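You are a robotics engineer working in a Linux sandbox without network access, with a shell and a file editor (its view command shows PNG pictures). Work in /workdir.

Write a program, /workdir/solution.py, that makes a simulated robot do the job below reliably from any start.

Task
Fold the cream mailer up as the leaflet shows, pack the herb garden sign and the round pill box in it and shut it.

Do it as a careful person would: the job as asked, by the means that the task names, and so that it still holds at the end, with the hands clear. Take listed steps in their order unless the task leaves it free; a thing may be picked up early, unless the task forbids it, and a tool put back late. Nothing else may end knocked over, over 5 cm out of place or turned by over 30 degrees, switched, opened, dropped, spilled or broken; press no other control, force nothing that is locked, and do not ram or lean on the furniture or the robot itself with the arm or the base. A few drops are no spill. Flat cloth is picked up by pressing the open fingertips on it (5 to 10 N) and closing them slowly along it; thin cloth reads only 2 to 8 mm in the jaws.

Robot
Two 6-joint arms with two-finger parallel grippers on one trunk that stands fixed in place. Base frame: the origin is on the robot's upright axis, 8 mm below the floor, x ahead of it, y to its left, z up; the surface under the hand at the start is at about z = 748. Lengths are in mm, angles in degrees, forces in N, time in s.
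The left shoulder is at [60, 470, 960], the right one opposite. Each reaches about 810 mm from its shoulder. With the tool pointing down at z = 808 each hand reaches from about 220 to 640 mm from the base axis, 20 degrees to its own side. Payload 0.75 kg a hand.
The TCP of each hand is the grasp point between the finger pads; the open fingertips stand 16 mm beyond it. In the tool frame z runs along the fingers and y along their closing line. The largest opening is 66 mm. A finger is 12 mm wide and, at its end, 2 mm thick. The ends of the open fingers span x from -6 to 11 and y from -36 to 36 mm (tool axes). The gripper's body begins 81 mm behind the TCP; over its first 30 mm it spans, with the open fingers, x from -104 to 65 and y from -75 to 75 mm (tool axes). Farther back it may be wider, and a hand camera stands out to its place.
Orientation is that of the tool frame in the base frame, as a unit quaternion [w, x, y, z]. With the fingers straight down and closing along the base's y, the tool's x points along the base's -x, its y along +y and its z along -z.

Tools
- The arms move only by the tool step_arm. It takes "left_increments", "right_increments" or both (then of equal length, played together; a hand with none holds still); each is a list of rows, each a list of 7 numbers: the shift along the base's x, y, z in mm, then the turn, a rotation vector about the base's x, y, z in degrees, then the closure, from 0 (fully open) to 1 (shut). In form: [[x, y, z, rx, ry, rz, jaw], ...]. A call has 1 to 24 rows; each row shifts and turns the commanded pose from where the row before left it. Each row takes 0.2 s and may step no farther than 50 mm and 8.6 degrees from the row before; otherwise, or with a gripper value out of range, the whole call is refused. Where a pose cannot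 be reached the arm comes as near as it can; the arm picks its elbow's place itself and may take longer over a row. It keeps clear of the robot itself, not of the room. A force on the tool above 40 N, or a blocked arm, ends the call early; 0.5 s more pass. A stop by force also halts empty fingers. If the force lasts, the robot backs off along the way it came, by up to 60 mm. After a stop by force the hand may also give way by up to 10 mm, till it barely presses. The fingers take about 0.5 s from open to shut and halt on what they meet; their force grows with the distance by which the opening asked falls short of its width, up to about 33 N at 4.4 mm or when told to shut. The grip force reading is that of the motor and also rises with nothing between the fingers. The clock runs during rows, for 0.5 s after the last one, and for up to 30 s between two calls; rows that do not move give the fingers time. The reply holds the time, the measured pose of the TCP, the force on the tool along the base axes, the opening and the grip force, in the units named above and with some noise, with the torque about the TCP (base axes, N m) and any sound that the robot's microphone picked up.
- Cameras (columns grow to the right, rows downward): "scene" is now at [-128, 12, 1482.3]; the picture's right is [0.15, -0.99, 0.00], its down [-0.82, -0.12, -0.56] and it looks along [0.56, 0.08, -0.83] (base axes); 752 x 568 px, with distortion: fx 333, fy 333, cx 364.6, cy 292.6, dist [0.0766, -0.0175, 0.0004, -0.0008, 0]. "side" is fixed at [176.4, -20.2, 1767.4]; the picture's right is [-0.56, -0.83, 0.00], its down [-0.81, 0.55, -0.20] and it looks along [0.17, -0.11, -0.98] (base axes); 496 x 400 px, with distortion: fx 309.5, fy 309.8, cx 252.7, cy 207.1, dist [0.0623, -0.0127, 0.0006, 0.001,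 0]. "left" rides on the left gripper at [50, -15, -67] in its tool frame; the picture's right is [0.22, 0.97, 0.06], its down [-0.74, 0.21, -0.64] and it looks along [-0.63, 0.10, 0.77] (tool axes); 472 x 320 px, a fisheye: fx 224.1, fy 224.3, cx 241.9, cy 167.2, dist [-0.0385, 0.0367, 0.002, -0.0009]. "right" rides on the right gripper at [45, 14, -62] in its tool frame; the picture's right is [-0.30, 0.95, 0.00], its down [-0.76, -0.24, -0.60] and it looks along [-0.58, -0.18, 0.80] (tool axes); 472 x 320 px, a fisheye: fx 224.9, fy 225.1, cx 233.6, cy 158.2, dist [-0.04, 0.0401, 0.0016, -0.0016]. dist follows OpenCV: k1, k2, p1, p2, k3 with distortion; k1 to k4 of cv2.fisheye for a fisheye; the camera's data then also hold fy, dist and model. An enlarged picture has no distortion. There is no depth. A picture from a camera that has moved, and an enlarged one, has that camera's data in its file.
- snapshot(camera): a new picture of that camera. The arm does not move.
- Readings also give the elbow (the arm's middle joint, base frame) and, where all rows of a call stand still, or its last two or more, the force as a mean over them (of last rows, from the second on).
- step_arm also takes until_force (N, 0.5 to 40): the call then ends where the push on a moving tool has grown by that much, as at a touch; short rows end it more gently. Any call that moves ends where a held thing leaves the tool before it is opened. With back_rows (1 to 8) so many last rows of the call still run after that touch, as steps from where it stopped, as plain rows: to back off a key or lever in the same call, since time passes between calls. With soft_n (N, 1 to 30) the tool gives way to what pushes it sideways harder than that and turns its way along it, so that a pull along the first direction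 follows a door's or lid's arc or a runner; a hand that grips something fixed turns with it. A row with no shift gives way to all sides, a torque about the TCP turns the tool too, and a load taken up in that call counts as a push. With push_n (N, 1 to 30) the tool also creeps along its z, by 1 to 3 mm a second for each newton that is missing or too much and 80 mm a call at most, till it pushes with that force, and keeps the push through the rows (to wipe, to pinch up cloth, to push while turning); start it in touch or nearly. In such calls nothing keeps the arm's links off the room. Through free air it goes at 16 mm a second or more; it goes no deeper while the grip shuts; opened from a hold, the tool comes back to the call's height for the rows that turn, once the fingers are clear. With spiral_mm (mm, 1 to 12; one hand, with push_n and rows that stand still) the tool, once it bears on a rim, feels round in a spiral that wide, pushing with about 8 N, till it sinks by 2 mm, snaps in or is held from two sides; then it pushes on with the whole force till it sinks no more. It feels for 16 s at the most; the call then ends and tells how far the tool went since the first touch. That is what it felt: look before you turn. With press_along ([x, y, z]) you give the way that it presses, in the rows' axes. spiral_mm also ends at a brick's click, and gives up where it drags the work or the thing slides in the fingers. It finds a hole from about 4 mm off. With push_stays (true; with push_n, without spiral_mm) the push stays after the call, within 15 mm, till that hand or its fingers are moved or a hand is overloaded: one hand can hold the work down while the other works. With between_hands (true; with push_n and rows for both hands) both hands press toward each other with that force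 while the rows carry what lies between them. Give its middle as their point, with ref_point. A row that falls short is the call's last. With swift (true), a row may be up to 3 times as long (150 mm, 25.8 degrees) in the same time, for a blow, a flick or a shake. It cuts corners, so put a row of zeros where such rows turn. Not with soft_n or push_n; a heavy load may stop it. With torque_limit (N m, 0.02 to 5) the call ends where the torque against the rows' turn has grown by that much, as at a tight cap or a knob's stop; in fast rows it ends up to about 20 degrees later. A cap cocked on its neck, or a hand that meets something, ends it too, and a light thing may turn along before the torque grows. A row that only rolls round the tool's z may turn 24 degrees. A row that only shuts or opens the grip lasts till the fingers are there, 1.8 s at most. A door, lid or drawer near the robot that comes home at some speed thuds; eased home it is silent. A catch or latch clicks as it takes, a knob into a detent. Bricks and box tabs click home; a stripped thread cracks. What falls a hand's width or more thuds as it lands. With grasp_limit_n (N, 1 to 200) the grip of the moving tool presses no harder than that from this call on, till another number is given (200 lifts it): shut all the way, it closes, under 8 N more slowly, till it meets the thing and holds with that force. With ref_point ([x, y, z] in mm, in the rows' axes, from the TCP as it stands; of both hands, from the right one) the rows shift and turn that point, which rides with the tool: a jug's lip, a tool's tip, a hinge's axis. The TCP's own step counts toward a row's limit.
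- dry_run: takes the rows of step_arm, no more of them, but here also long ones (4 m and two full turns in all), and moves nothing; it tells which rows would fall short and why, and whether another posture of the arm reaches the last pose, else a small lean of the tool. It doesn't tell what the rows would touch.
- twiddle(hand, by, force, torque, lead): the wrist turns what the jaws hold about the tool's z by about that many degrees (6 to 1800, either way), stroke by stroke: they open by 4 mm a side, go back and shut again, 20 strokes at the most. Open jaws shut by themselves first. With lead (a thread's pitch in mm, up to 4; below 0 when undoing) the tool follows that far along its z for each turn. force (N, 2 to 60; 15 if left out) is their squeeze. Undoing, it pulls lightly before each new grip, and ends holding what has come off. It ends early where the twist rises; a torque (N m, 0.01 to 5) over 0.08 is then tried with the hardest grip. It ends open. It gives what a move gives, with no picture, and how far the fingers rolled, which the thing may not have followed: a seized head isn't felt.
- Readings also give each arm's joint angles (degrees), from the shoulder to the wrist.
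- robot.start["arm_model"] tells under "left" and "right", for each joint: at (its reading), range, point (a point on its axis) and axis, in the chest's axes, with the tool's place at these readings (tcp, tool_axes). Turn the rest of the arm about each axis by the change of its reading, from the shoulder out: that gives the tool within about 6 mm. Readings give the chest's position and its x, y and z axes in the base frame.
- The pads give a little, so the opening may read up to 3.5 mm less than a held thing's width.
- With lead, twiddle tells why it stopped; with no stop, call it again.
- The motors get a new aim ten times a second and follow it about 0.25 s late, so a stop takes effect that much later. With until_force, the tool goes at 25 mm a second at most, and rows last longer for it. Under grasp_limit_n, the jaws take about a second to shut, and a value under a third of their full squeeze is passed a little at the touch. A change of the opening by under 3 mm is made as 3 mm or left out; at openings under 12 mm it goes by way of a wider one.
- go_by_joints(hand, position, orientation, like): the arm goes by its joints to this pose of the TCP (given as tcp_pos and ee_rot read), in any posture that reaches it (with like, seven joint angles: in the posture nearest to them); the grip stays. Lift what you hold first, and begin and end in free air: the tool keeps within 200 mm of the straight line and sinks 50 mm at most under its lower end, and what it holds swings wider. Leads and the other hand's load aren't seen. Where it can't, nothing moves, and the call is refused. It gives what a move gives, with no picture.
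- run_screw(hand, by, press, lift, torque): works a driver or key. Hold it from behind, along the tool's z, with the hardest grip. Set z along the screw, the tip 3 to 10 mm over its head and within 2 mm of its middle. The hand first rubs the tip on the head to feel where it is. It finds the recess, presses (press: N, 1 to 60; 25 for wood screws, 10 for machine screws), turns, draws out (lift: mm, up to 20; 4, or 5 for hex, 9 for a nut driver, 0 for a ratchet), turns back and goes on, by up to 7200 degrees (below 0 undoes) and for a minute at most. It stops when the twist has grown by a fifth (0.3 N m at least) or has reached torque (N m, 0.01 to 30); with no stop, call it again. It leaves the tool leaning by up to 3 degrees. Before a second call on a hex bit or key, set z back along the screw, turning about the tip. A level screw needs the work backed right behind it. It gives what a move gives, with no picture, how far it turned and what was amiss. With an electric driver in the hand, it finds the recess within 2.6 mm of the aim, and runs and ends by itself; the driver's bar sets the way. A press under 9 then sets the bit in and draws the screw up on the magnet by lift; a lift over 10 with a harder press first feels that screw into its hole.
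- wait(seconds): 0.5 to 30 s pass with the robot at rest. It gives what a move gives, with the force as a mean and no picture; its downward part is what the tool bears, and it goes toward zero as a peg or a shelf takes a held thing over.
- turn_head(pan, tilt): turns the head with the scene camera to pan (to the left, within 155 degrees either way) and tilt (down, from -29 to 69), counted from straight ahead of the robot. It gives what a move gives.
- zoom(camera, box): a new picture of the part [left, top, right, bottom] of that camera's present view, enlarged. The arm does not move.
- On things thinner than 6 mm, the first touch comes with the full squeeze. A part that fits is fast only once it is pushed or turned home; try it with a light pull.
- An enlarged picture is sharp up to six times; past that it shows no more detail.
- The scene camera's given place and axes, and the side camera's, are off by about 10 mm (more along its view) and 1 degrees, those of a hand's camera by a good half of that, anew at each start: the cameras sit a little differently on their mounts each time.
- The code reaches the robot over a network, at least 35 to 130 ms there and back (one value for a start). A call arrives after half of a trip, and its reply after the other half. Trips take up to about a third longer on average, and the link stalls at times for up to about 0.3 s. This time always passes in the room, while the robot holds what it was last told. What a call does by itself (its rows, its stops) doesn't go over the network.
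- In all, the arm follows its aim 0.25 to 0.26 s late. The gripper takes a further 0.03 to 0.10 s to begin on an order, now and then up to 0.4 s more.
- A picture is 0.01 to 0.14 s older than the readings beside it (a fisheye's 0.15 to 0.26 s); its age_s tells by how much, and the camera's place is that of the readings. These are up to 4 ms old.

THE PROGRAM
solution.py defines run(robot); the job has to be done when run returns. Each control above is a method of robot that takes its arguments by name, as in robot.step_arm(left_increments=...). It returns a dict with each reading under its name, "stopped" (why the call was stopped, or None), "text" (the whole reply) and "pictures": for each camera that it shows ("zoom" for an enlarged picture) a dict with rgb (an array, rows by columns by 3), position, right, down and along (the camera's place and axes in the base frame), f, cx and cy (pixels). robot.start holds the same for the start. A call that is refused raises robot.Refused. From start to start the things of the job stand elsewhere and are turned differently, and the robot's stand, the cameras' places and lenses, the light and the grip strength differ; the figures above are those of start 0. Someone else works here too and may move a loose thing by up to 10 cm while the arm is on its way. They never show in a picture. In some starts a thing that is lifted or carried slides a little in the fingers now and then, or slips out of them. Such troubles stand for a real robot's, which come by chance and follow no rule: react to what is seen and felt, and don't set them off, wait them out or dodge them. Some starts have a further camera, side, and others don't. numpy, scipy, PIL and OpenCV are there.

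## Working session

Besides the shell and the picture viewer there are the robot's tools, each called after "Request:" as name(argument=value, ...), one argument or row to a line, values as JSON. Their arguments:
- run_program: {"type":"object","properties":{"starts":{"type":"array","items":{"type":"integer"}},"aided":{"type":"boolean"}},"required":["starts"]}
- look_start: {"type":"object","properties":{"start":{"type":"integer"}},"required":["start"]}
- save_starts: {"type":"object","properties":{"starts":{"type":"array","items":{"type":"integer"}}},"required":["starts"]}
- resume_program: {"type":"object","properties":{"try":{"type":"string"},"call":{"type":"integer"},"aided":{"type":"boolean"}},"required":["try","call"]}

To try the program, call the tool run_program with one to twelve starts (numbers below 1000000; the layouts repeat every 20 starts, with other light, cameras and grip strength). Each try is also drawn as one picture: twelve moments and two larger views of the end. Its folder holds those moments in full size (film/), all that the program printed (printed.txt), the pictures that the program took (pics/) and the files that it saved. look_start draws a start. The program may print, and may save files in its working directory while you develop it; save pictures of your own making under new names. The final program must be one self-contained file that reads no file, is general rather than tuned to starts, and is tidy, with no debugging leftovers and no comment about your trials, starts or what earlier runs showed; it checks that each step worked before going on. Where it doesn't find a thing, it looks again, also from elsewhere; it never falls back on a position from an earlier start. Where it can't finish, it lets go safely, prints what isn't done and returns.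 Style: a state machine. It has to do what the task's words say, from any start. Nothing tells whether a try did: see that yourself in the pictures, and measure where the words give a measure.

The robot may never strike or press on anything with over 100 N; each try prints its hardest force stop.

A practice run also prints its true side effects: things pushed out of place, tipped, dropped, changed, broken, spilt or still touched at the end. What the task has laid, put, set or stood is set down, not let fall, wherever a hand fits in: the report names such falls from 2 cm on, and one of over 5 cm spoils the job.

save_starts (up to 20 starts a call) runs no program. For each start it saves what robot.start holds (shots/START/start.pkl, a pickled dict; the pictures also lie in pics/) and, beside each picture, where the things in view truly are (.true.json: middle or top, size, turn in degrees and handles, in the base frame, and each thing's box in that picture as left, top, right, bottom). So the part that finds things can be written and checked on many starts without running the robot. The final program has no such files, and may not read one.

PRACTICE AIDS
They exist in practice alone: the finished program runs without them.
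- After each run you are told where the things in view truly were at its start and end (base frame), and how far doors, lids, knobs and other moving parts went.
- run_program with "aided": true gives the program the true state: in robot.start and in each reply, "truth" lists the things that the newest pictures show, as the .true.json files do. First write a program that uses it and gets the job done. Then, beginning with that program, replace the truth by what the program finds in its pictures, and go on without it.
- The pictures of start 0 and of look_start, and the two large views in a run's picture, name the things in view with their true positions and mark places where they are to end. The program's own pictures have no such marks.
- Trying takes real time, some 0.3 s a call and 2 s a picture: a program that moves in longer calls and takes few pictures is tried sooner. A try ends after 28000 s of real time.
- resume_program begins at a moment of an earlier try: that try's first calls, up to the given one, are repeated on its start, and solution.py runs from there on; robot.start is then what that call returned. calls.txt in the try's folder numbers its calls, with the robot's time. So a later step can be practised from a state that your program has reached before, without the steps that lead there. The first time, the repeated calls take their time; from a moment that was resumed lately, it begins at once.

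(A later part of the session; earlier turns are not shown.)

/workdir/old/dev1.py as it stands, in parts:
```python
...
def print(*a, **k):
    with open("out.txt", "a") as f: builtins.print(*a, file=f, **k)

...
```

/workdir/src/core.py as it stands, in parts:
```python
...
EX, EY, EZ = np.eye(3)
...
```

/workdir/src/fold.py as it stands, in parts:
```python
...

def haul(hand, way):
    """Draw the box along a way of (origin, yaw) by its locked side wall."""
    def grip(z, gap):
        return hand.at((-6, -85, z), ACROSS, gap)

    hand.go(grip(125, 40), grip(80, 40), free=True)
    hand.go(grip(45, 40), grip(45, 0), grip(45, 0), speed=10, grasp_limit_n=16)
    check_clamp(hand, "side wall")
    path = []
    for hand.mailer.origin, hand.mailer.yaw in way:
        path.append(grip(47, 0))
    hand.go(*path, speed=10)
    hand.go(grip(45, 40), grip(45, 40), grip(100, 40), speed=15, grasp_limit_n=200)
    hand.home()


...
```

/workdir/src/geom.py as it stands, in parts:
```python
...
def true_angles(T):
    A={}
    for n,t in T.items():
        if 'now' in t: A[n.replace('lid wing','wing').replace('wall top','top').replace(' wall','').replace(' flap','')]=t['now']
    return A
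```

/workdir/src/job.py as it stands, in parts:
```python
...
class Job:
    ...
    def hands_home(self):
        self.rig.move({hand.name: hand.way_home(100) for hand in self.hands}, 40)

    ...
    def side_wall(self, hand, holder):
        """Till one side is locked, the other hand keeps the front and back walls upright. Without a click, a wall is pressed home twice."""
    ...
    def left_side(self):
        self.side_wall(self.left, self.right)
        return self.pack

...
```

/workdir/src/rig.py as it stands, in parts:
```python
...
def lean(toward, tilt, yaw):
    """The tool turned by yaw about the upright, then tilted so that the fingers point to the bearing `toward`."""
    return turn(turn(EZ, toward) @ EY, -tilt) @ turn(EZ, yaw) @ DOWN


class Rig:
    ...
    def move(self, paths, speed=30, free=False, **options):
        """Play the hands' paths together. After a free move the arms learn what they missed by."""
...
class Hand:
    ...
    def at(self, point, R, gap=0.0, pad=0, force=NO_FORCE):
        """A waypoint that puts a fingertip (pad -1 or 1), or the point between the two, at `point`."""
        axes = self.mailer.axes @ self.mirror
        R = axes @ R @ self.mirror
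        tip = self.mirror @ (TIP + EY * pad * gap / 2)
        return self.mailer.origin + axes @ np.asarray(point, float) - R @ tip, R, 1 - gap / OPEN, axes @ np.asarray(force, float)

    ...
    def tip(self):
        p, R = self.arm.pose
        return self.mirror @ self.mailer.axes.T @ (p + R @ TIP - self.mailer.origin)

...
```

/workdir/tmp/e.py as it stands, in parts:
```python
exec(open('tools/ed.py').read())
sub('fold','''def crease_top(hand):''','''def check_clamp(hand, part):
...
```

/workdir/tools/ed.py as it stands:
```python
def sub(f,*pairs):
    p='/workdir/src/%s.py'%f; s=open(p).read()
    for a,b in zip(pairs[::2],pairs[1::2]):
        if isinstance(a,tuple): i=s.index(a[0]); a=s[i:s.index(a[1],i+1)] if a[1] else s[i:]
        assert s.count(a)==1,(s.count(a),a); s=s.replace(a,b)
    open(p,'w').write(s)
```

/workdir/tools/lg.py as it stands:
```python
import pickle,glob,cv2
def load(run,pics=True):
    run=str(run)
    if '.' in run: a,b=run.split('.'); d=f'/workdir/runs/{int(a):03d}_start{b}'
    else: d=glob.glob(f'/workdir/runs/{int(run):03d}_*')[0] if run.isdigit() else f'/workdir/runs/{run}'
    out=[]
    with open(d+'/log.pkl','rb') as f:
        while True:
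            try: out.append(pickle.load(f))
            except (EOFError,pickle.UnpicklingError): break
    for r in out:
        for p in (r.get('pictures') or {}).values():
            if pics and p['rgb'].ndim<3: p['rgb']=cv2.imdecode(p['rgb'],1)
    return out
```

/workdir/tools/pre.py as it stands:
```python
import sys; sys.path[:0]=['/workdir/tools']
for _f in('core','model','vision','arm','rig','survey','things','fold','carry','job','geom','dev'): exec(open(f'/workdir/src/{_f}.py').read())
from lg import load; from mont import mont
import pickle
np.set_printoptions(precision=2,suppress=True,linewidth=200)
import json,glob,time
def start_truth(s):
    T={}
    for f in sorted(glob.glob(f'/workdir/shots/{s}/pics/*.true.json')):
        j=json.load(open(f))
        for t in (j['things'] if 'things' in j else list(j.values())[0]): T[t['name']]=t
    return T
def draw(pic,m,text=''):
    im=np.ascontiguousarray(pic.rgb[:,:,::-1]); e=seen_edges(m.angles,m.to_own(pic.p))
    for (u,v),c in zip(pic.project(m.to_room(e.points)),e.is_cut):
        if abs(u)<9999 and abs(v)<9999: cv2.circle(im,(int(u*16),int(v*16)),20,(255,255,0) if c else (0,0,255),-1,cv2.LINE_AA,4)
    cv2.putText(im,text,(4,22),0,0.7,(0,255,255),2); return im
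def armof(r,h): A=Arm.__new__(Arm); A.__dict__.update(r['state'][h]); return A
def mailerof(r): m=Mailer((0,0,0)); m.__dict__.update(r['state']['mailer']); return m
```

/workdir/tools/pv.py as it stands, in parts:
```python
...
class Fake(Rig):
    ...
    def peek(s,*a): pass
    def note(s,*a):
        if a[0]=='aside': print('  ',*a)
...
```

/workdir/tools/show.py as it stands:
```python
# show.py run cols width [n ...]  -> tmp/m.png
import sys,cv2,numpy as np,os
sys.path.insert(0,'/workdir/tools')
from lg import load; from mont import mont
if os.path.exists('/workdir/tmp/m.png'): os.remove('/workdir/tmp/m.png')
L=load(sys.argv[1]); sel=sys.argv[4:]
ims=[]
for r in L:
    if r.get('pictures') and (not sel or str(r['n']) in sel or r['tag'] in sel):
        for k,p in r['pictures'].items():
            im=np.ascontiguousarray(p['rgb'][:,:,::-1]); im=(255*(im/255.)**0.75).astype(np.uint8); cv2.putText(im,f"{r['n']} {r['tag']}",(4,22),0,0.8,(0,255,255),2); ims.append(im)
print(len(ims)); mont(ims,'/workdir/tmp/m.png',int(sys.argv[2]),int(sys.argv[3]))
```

View /workdir/runs/078_start203/film.png

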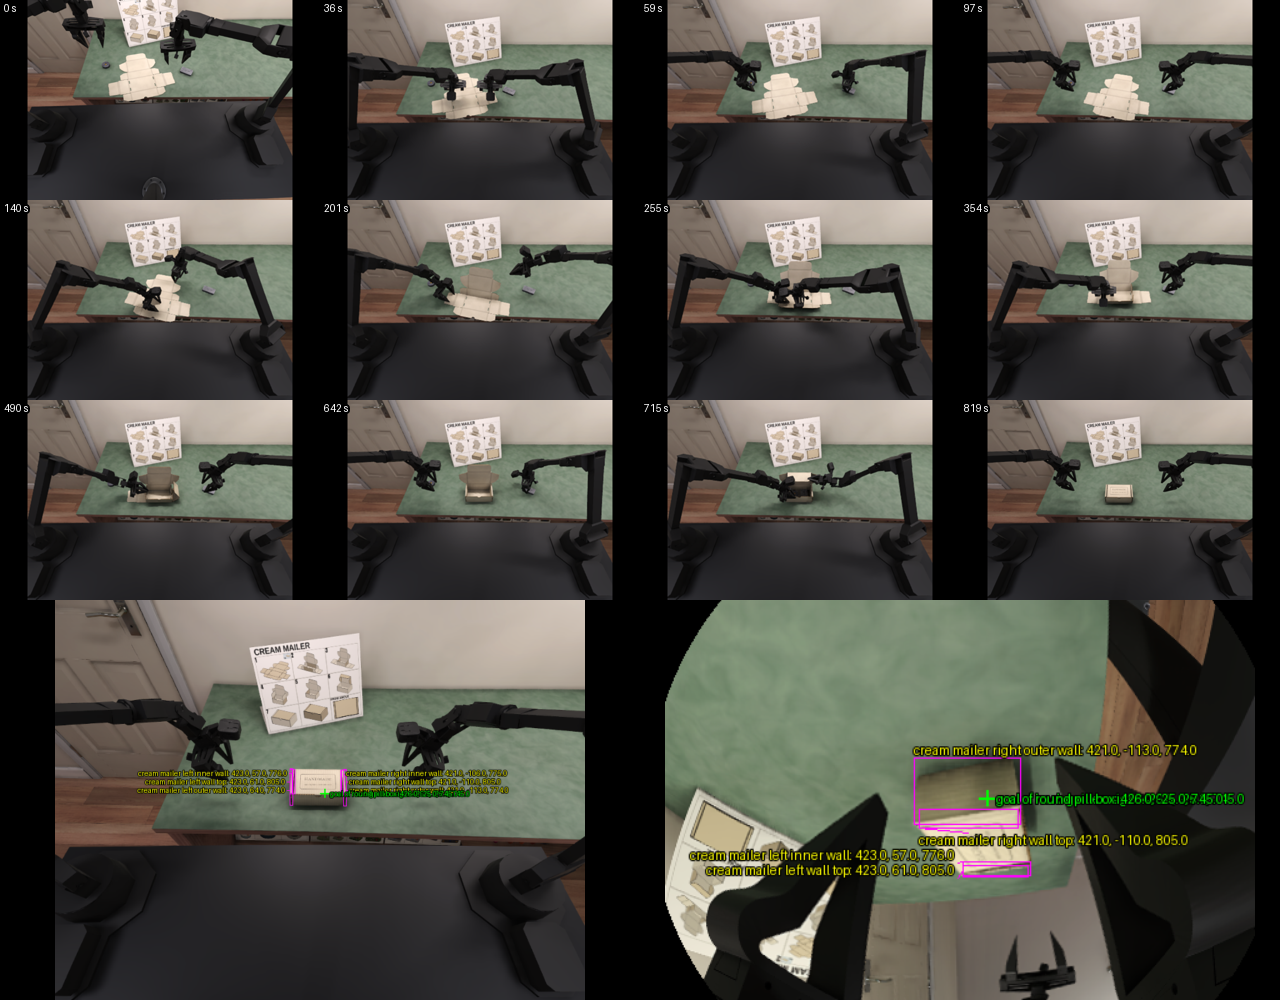

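```bash
cd /workdir && cat > tmp/tops.py <<'E'
exec(open('/workdir/tools/pre.py').read())
for d in sorted(glob.glob('runs/07[67]_*')):
    L=load(d[5:],False); last=None; out=[]
    for r in L:
        if 'click' in r.get('text',''): out.append('[click %s]'%r['tag'])
        if r['tag']=='press_ridge' and (not out or out[-1][:3]!='[pr'): out.append('[pr %s]'%''.join(k[0] for k in r['args'] if 'incr' in k))
        if not r.get('truth'): continue
        A=true_angles(r['state']['T']); v=(round(A.get('right top',0)),round(A.get('left top',0)))
        if v[0]>65 and (last is None or abs(v[0]-last[0])>1 or (v[1]>65 and abs(v[1]-last[1])>1)): out.append('%d:%d/%d'%(r['n'],*v)); last=v
    print(d[5:],' '.join(out))
E
python3 tmp/tops.py
```

```text
076_start120 260:91/0 275:73/0 281:66/0 283:69/0 293:66/0 295:69/0 296:79/0 [click wring] [pr r] 334:79/95 341:79/77 343:79/72 344:79/69 346:79/99 348:79/74 349:79/72 352:79/75 [click stroke_down] 353:79/80
076_start122 249:98/0 266:78/0 268:73/0 269:68/0 271:98/0 273:69/0 276:72/0 278:74/0 279:79/0 [click stroke_down] [pr r] 294:94/0 315:94/100 322:94/84 324:94/82 325:94/75 327:94/99 329:94/70 333:94/75 [click stroke_down] 334:94/80
076_start125 238:99/0 253:81/0 255:78/0 256:74/0 258:99/0 260:70/0 [click stroke_down] 263:80/0 [pr r] 299:81/90 306:81/78 308:81/76 309:81/73 311:81/99 313:82/70 [click stroke_down] 316:82/80
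076_start126 [pr r]
076_start128 238:94/0 256:76/0 258:74/0 259:71/0 261:99/0 263:75/0 264:69/0 265:72/0 266:75/0 [click stroke_down] 267:80/0 [pr r] 303:80/92 311:80/75 313:80/72 314:80/67 316:80/98 318:80/70 321:80/72 323:80/74 [click stroke_down] 324:80/80
076_start129 265:94/0 282:76/0 284:72/0 285:68/0 287:99/0 289:70/0 292:72/0 [click stroke_down] 294:80/0 [pr r] 330:80/96 337:80/80 339:80/76 340:80/73 342:80/99 344:80/69 345:80/71 [click stroke_down] 347:80/81 552:80/88 560:80/91
076_start130 253:100/0 270:76/0 272:73/0 273:68/0 275:98/0 277:75/0 278:70/0 [click wring] 288:80/0 [pr r] 303:89/0 306:91/0 308:93/0 324:94/100 331:94/69 336:94/98 338:94/70 339:94/72 [click stroke_down] 341:94/80
076_start131 267:98/0 284:76/0 286:71/0 289:99/0 291:75/0 292:69/0 296:77/0 [click wring] 302:80/0 [pr r] 338:80/94 345:80/79 347:80/76 348:80/72 350:80/99 352:80/71 [click stroke_down] 355:80/80 457:80/84
076_start132 233:99/0 250:76/0 252:71/0 253:67/0 255:98/0 257:69/0 260:72/0 262:74/0 263:76/0 265:78/0 [click wring] 269:82/0 [pr r] 289:84/0 305:85/101 312:85/82 314:85/77 315:85/71 317:85/99 319:86/70 [click stroke_down] 322:86/81
076_start134 247:89/0 264:78/0 269:99/0 271:70/0 274:72/0 275:78/0 [click stroke_down] 276:80/0 [pr r] 294:82/0 304:84/8 312:84/96 319:84/82 321:84/78 322:84/73 324:84/99 326:85/71 330:86/78 [click stroke_down] 331:86/80
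077_start126 223:92/0 240:76/0 242:70/0 243:67/0 245:98/0 247:70/0 250:73/0 252:75/0 253:79/0 [click stroke_down] [pr r] 277:81/8 290:82/98 297:82/85 299:82/82 300:82/76 302:82/99 304:83/69 307:83/71 309:83/76 [click stroke_down] 310:83/80
077_start129 265:97/0 284:77/0 286:73/0 287:69/0 289:99/0 291:74/0 292:70/0 294:73/0 296:76/0 [click stroke_down] 297:80/0 [pr r] 313:86/0 318:89/0 321:92/7 324:94/8 334:94/94 341:94/80 343:94/77 344:94/74 346:94/99 348:94/70 [click stroke_down] 351:94/81
077_start131 261:98/0 276:76/0 278:69/0 281:98/0 283:69/0 284:75/0 [click stroke_down] 287:80/0 [pr r] 311:83/5 324:84/93 331:84/79 333:84/76 334:84/72 336:84/99 338:84/70 [click stroke_down] 341:84/81
077_start135 232:89/0 253:71/0 255:67/0 261:69/0 274:71/0 276:78/0 [click wring] 278:80/0 [pr r] 313:82/5 320:82/100 328:82/80 330:82/76 331:82/69 333:82/98 335:85/70 338:85/72 340:85/76 [click stroke_down] 341:85/80
077_start136 312:100/0 329:86/0 331:84/0 332:77/0 335:99/0 337:70/0 [click stroke_down] 340:81/0 [pr r] 377:81/100 384:81/86 386:81/84 387:81/77 389:81/99 391:81/70 394:81/72 395:81/74 396:81/77 [click stroke_down] 397:81/80
077_start137 233:92/0 250:71/0 252:67/0 255:99/0 257:74/0 258:70/0 260:79/0 [click stroke_down] [pr r] 277:84/0 290:86/5 298:86/100 305:86/80 307:86/76 308:86/72 310:86/98 312:87/70 315:88/72 318:88/79 [click stroke_down]
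077_start138 250:96/0 267:74/0 269:69/0 272:98/0 274:70/0 277:72/0 279:74/0 280:76/0 282:78/0 [click wring] 286:86/0 [pr r] 323:86/97 330:86/78 332:86/73 335:86/99 337:87/70 340:88/76 [click stroke_down] 341:88/80
077_start139 230:92/0 245:73/0 247:71/0 248:66/0 251:96/0 253:72/0 254:69/0 266:79/0 [click wring] [pr r] 284:87/0 297:90/4 305:90/93 312:90/75 314:90/72 315:90/69 317:90/99 319:92/70 [click stroke_down] 322:92/80
077_start144 242:99/0 258:76/0 260:71/0 261:66/0 263:98/0 265:70/0 266:74/0 269:76/0 [click stroke_down] 271:80/0 [pr r] 287:83/0 295:85/6 308:86/101 315:86/82 317:86/77 318:86/73 320:86/99 322:87/70 323:88/73 327:88/76 [click stroke_down] 328:88/80
077_start147 250:100/0 267:78/0 269:71/0 270:66/0 272:98/0 274:70/0 277:73/0 280:77/0 282:79/0 [click wring] 286:86/0 [pr r] 323:86/100 330:86/79 332:86/75 333:86/70 335:86/98 337:86/70 340:86/72 342:86/77 [click stroke_down] 343:86/80
```

```bash
cd /workdir && sed -n 195,290p runs/078_start203/calls.txt | awk '{printf "%s:%s:%s ", $1,$2,substr($4,1,4)}'; echo; echo; sed -n 95,165p runs/078_start205/calls.txt | awk '{printf "%s:%s:%s ", $1,$2,substr($4,1,4)}'
```

```text
195:312.0:step 196:312.1:zoom 197:315.2:step 198:315.3:zoom 199:317.8:step 200:319.8:step 201:319.9:zoom 202:322.2:step 203:325.8:step 204:327.9:step 205:330.7:step 206:330.8:zoom 207:333.0:step 208:336.6:step 209:338.6:step 210:341.4:step 211:341.6:zoom 212:344.6:step 213:346.6:step 214:346.7:zoom 215:349.1:step 216:349.2:zoom 217:354.2:step 218:356.2:step 219:356.3:zoom 220:360.5:step 221:362.5:step 222:363.6:step 223:365.4:step 224:367.8:step 225:367.9:zoom 226:372.1:step 227:376.3:step 228:378.0:step 229:379.9:step 230:380.0:zoom 231:384.6:step 232:386.2:step 233:387.4:step 234:390.0:step 235:391.6:step 236:393.2:step 237:393.3:zoom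 238:396.5:step 239:400.6:step 240:400.7:zoom 241:403.6:step 242:405.6:step 243:407.8:step 244:407.9:zoom 245:409.4:step 246:409.5:zoom 247:411.6:step 248:411.6:zoom 249:413.1:step 250:413.2:zoom 251:415.3:step 252:418.2:step 253:419.8:step 254:421.0:step 255:421.8:step 256:422.6:step 257:423.4:step 258:425.6:step 259:426.8:step 260:429.6:step 261:430.9:step 262:432.1:step 263:433.1:step 264:437.1:step 265:438.4:step 266:439.6:step 267:439.7:zoom 268:440.0:zoom 269:440.4:zoom 270:440.6:zoom 271:440.9:zoom 272:443.4:step 273:443.5:zoom 274:446.0:step 275:446.1:zoom 276:446.3:zoom 277:446.8:zoom 278:450.2:step 279:452.2:step 280:454.4:step 281:454.5:zoom 282:456.0:step 283:456.1:zoom 284:457.6:step 285:457.7:zoom 286:459.1:step 287:459.2:zoom 288:460.5:step 289:462.1:step 290:463.4:step 

95:126.7:step 96:126.8:zoom 97:130.1:step 98:132.3:step 99:136.9:step 100:140.4:step 101:142.4:step 102:142.5:zoom 103:144.4:step 104:146.8:step 105:148.8:step 106:151.3:step 107:153.5:step 108:158.1:step 109:159.9:step 110:161.7:step 111:162.8:step 112:165.9:step 113:169.5:step 114:171.4:step 115:174.5:step 116:174.6:zoom 117:174.8:zoom 118:176.9:step 119:177.0:zoom 120:179.3:step 121:179.4:zoom 122:181.8:step 123:183.0:step 124:185.3:step 125:187.7:step 126:189.7:step 127:189.7:zoom 128:192.1:step 129:192.2:zoom 130:194.7:step 131:195.9:step 132:198.3:step 133:200.7:step 134:202.7:step 135:202.7:zoom 136:205.1:step 137:205.2:zoom 138:205.3:zoom 139:207.9:step 140:209.8:step 141:209.9:zoom 142:213.2:step 143:215.0:step 144:216.4:step 145:217.2:step 146:218.4:step 147:220.8:step 148:221.9:step 149:223.1:step 150:224.1:step 151:227.1:step 152:228.3:step 153:229.5:step 154:229.5:zoom 155:231.7:step 156:231.7:zoom 157:234.1:step 158:234.2:zoom 159:234.4:zoom 160:237.0:step 161:239.0:step 162:239.0:zoom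 163:242.4:step 164:244.2:step 165:245.5:step 
```

```bash
cd /workdir && sed -n 290,365p runs/078_start203/calls.txt | awk '{printf "%s:%s:%s ", $1,$2,substr($4,1,1)}'; python3 - <<'E'
import cv2,glob,numpy as np
fs=sorted(glob.glob('/workdir/runs/078_start203/pics/*_zoom.png'))
fs=[f for f in fs if 236<int(f.split('/')[-1][:3])<345]
print([int(f.split('/')[-1][:3]) for f in fs])
E
cat tools/mk.py | head -40
```

```text
290:463.4:s 291:464.6:s 292:466.2:s 293:468.8:s 294:470.0:s 295:471.2:s 296:471.3:z 297:471.5:z 298:472.0:z 299:472.2:z 300:474.4:s 301:474.5:z 302:476.9:s 303:477.0:z 304:477.3:z 305:480.1:s 306:482.1:s 307:484.4:s 308:484.5:z 309:485.9:s 310:486.1:z 311:488.0:s 312:488.1:z 313:489.6:s 314:489.8:z 315:491.0:s 316:492.6:s 317:493.9:s 318:495.1:s 319:496.7:s 320:499.3:s 321:500.5:s 322:501.8:s 323:501.9:z 324:502.1:z 325:502.6:z 326:502.7:z 327:505.0:s 328:505.1:z 329:507.5:s 330:507.6:z 331:507.9:z 332:510.8:s 333:512.8:s 334:515.0:s 335:515.1:z 336:516.6:s 337:516.7:z 338:517.1:z 339:521.2:s 340:523.8:s 341:525.5:s 342:526.5:s 343:528.5:s 344:530.5:s 345:531.5:s 346:532.8:s 347:533.6:s 348:534.4:s 349:535.2:s 350:537.9:s 351:539.5:s 352:541.7:s 353:545.7:s 354:547.5:s 355:550.3:s 356:550.4:z 357:550.6:z 358:552.6:s 359:552.7:z 360:555.1:s 361:555.2:z 362:558.8:s 363:560.3:s 364:562.4:s 365:562.5:z [241, 247, 250, 252, 256, 262, 268, 275, 279, 283, 285, 287, 289, 307, 308, 309, 311, 312, 314, 316, 317, 318, 322, 324, 326, 328, 338, 339, 340, 341, 343]
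# mk.py first stop tries [run [call]]  -> solution.py running states first.. until `stop` (resuming from that run's mark)
import sys,pickle,base64,zlib,os
sys.path.insert(0,'/workdir/tools'); from lg import load
s=''.join(open('/workdir/src/'+f+'.py').read() for f in('core','model','vision','arm','rig','survey','things','fold','carry','job','geom','dev'))
s+='\nFIRST,LAST,TRIES=%r,%r,%s\n'%tuple(sys.argv[1:4])
if len(sys.argv)>4:
    L=load(sys.argv[4],False)
    st=([r for r in L if r['n']==int(sys.argv[5])][-1] if len(sys.argv)>5 else [r for r in L if r['call']=='mark' and r['tag']==sys.argv[1]][0])['state']; print('resume call',st['n'])
    s+='\nimport base64,zlib\nSTATE=pickle.loads(zlib.decompress(base64.b64decode(%r)))\n'%base64.b64encode(zlib.compress(pickle.dumps(st)))
else: s+='\nSTATE=None\n'
if os.environ.get('X'): s+=open(os.environ['X']).read()
compile(s,'solution.py','exec'); open('/workdir/solution.py','w').write(s)
```

```bash
cd /workdir && python3 - <<'E'
import cv2,glob,numpy as np
ims=[]
for n in (252,256,262,268,275,279,283,285,287,289,307,309,318,322,326,328):
    im=cv2.imread('/workdir/runs/078_start203/pics/%03d_zoom.png'%n); im=cv2.resize(im,(400,302),interpolation=cv2.INTER_AREA); cv2.putText(im,str(n),(4,20),0,0.7,(0,255,255),2); ims.append(im)
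cv2.imwrite('tmp/m.png',np.vstack([np.hstack(ims[i:i+4]) for i in range(4,16,4)]))
E
```

```text
(no output)
```

View /workdir/tmp/m.png

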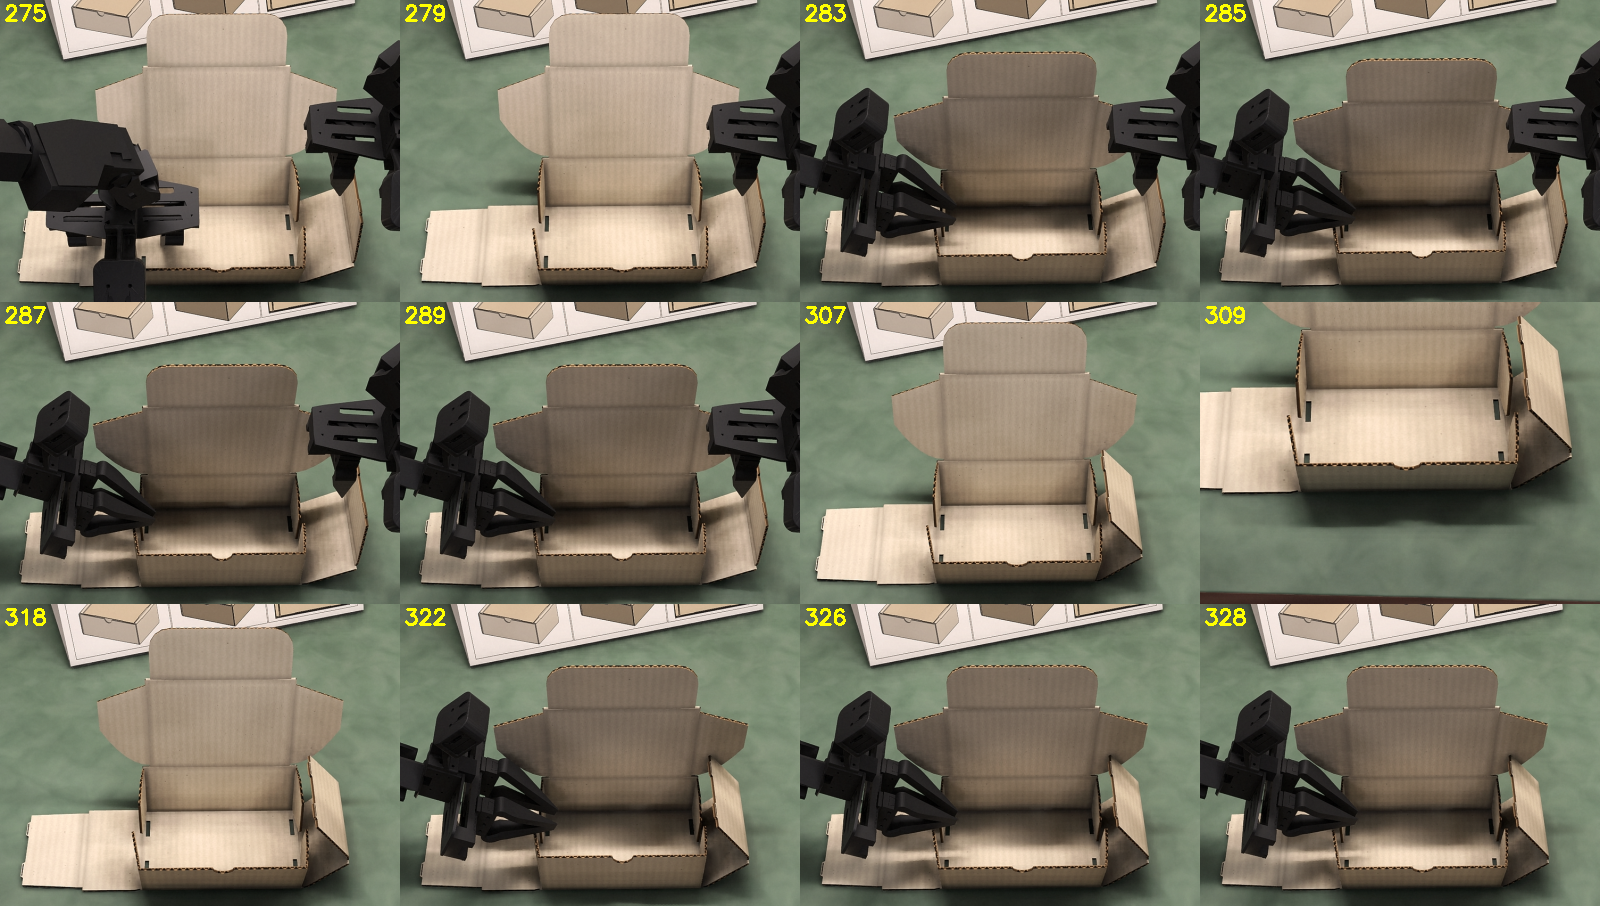

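```bash
cd /workdir && python3 - <<'E'
exec(open('tools/ed.py').read())
sub('fold',"def haul(hand, way):",'''def seat_walls(hands):
    """Lay the fingers across both side walls and bear down on their inner edges, which seats the tabs fully."""
    def over(*states):
        return {hand.name: [hand.at((-10, y, z), lean(90, 60, 90), force=-EZ * force) for y, z, force in states] for hand in hands}

    rig = hands[0].rig
    rig.move(over((-120, 110, 0), (-72, 80, 0)), free=True)
    rig.move(over((-72, 67, 0), *[(-72, 66, 22)] * 5), 5)
    rig.peek('seat'); rig.note(*[hand.tip() for hand in hands], *[hand.arm.force for hand in hands])
    rig.move(over((-72, 67, 0), (-80, 85, 0)))
    rig.peek('seated')


def haul(hand, way):''')
sub('job',"""        self.side_wall(self.left, self.right)
""","""        if "left" not in self.locked:
            self.side_wall(self.left, self.right)
        seat_walls(self.hands)
        self.hands_home()
""")
E
python3 tools/mk.py left_side pack 2 76.128 $(python3 tools/mk.py pack flaps 1 76.128 | awk '{print $3}')
```

```text
resume call 332
```

Request:
resume_program(
  try="runs/076_start128",
  call=332,
  aided=true,
)

```text
start 128: the program ran to its end; ended at 496 s after 6 calls; force stops 0; side effects: none; picture: runs/079_start128/film.png
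truly, at the start (base frame, mm): cream mailer middle [330.0, 90.0, 740.0], turned -78.0 degrees; herb garden sign middle [333.0, -326.0, 747.0], turned -92.0 degrees; cream mailer inside top [334.0, 91.0, 741.0], turned -78.0 degrees; round pill box middle [467.0, 314.0, 747.0], turned 60.0 degrees; cream mailer right wall top middle [363.0, -59.0, 740.0], turned to 0.0 degrees (shut 90.0, open 0.0); cream mailer right inner wall middle [370.0, -92.0, 740.0], turned to 0.0 degrees (shut 90.0, open 0.0); cream mailer right outer wall middle [355.0, -26.0, 740.0], turned to -0.0 degrees (shut 90.0, open 0.0); cream mailer right front ear middle [272.0, -34.0, 740.0], turned to -0.0 degrees (shut 90.0, open 0.0); cream mailer right back ear middle [434.0, 2.0, 740.0], turned to 0.0 degrees (shut 90.0, open 0.0); cream mailer front wall middle [248.0, 72.0, 740.0], turned to 0.0 degrees (shut 90.0, open 0.0); cream mailer back wall middle [413.0, 108.0, 740.0], turned to -0.0 degrees (shut 90.0, open 0.0); cream mailer right lid wing middle [515.0, 29.0, 740.0], turned to 0.0 degrees (shut 90.0, open 0.0); cream mailer left back ear middle [389.0, 214.0, 740.0], turned to 0.0 degrees (shut 90.0, open 0.0); cream mailer left outer wall middle [305.0, 207.0, 740.0], turned to -0.0 degrees (shut 90.0, open 0.0); cream mailer left wall top middle [298.0, 240.0, 740.0], turned to 0.0 degrees (shut 90.0, open 0.0); cream mailer left inner wall middle [291.0, 272.0, 740.0], turned to 0.0 degrees (shut 90.0, open 0.0)
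truly, at the end (base frame, mm): cream mailer middle [400.0, -28.0, 740.0], turned -91.0 degrees; herb garden sign middle [280.0, -381.0, 747.0], turned -92.0 degrees; cream mailer inside top [404.0, -28.0, 742.0], turned -91.0 degrees; round pill box middle [467.0, 314.0, 747.0], turned 60.0 degrees; cream mailer right lid wing middle [454.0, -128.0, 854.0], turned to 1.1 degrees (shut 90.0, open 0.0); cream mailer left lid wing middle [457.0, 71.0, 854.0], turned to 0.0 degrees (shut 90.0, open 0.0); cream mailer right wall top middle [398.0, -113.0, 801.0], turned to 94.9 degrees (shut 90.0, open 0.0); cream mailer left wall top middle [401.0, 57.0, 801.0], turned to 93.6 degrees (shut 90.0, open 0.0); cream mailer right outer wall middle [398.0, -117.0, 771.0], turned to 89.6 degrees (shut 90.0, open 0.0); cream mailer right front ear middle [368.0, -113.0, 769.0], turned to 89.5 degrees (shut 90.0, open 0.0); cream mailer right inner wall middle [398.0, -110.0, 770.0], turned to 85.5 degrees (shut 90.0, open 0.0); cream mailer left outer wall middle [401.0, 61.0, 771.0], turned to 89.6 degrees (shut 90.0, open 0.0); cream mailer left front ear middle [371.0, 58.0, 769.0], turned to 89.5 degrees (shut 90.0, open 0.0); cream mailer right back ear middle [429.0, -114.0, 769.0], turned to 89.5 degrees (shut 90.0, open 0.0); cream mailer left inner wall middle [401.0, 53.0, 771.0], turned to 85.7 degrees (shut 90.0, open 0.0); cream mailer left back ear middle [432.0, 57.0, 769.0], turned to 89.5 degrees (shut 90.0, open 0.0)
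truly, parts that move: cream mailer right wall top turns from 90 (shut) to 0 (open) degrees: 0 at the start, 0 to 98.7 on the way, 94.9 at the end; cream mailer right inner wall turns from 90 (shut) to 0 (open) degrees: 0 at the start, 0 to 109.7 on the way, 85.5 at the end; cream mailer right outer wall turns from 90 (shut) to 0 (open) degrees: -0 at the start, -0 to 93.7 on the way, 89.6 at the end; cream mailer right front ear turns from 90 (shut) to 0 (open) degrees: -0 at the start, -7.1 to 164.2 on the way, 89.5 at the end; cream mailer right back ear turns from 90 (shut) to 0 (open) degrees: 0 at the start, -10.2 to 167.5 on the way, 89.5 at the end; cream mailer front wall turns from 90 (shut) to 0 (open) degrees: 0 at the start, 0 to 141.8 on the way, 89.3 at the end; cream mailer back wall turns from 90 (shut) to 0 (open) degrees: -0 at the start, -0 to 142.8 on the way, 89.2 at the end; cream mailer right lid wing turns from 90 (shut) to 0 (open) degrees: 0 at the start, 0 to 9.2 on the way, 1.1 at the end
```

```bash
cd /workdir && cat runs/079_start128/out.txt; python3 tools/show.py 79.128 2 700 seat seated
```

```text
# 332 t=0 left_side
   == 335 seat off [-2.1 -0.9] 0.2 Rtop=95 Rinner=86 Ltop=95 Linner=86
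    . 335 [ -9.4 -70.9  64.5] [-10.1 -69.6  65. ] [-0.2  0.7 22.1] [ 1.3  0.9 19.3]
   == 337 seated off [-2.1 -0.9] 0.2 
# 338 t=496 pack
2
```

View /workdir/tmp/m.png

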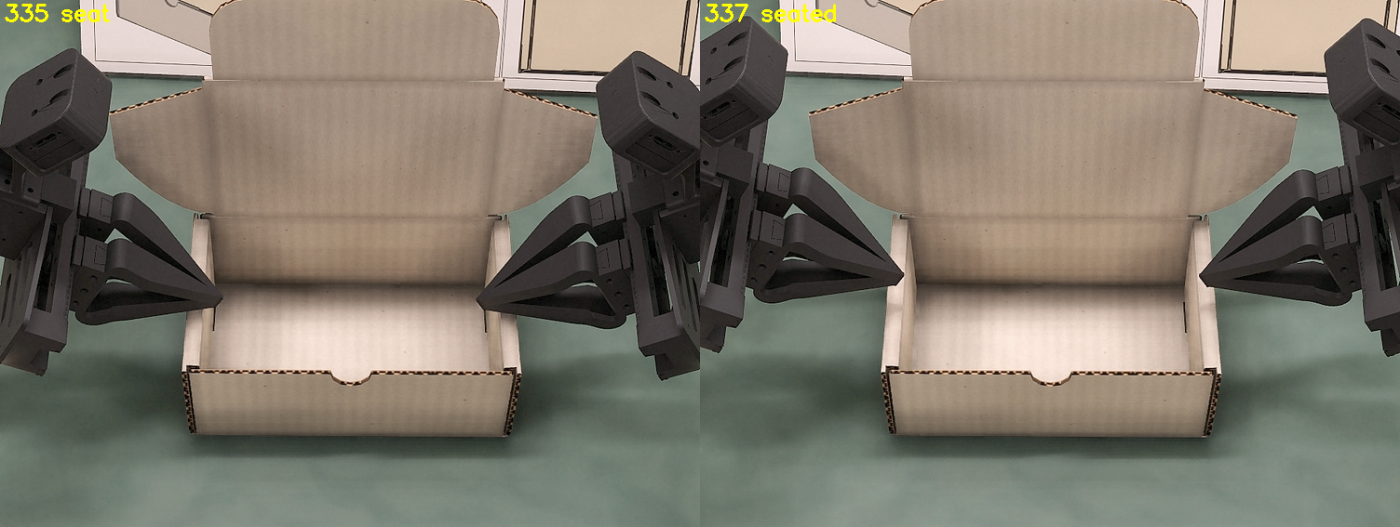

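```bash
cd /workdir; ls runs | tail -3; grep -n "seat_walls" src/*.py; python3 tools/mk.py survey end 5; tail -3 solution.py
```

```text
078_start208
078_start209
079_start128
src/fold.py:340:def seat_walls(hands):
src/job.py:347:        seat_walls(self.hands)
FIRST,LAST,TRIES='survey','end',5

STATE=None
```

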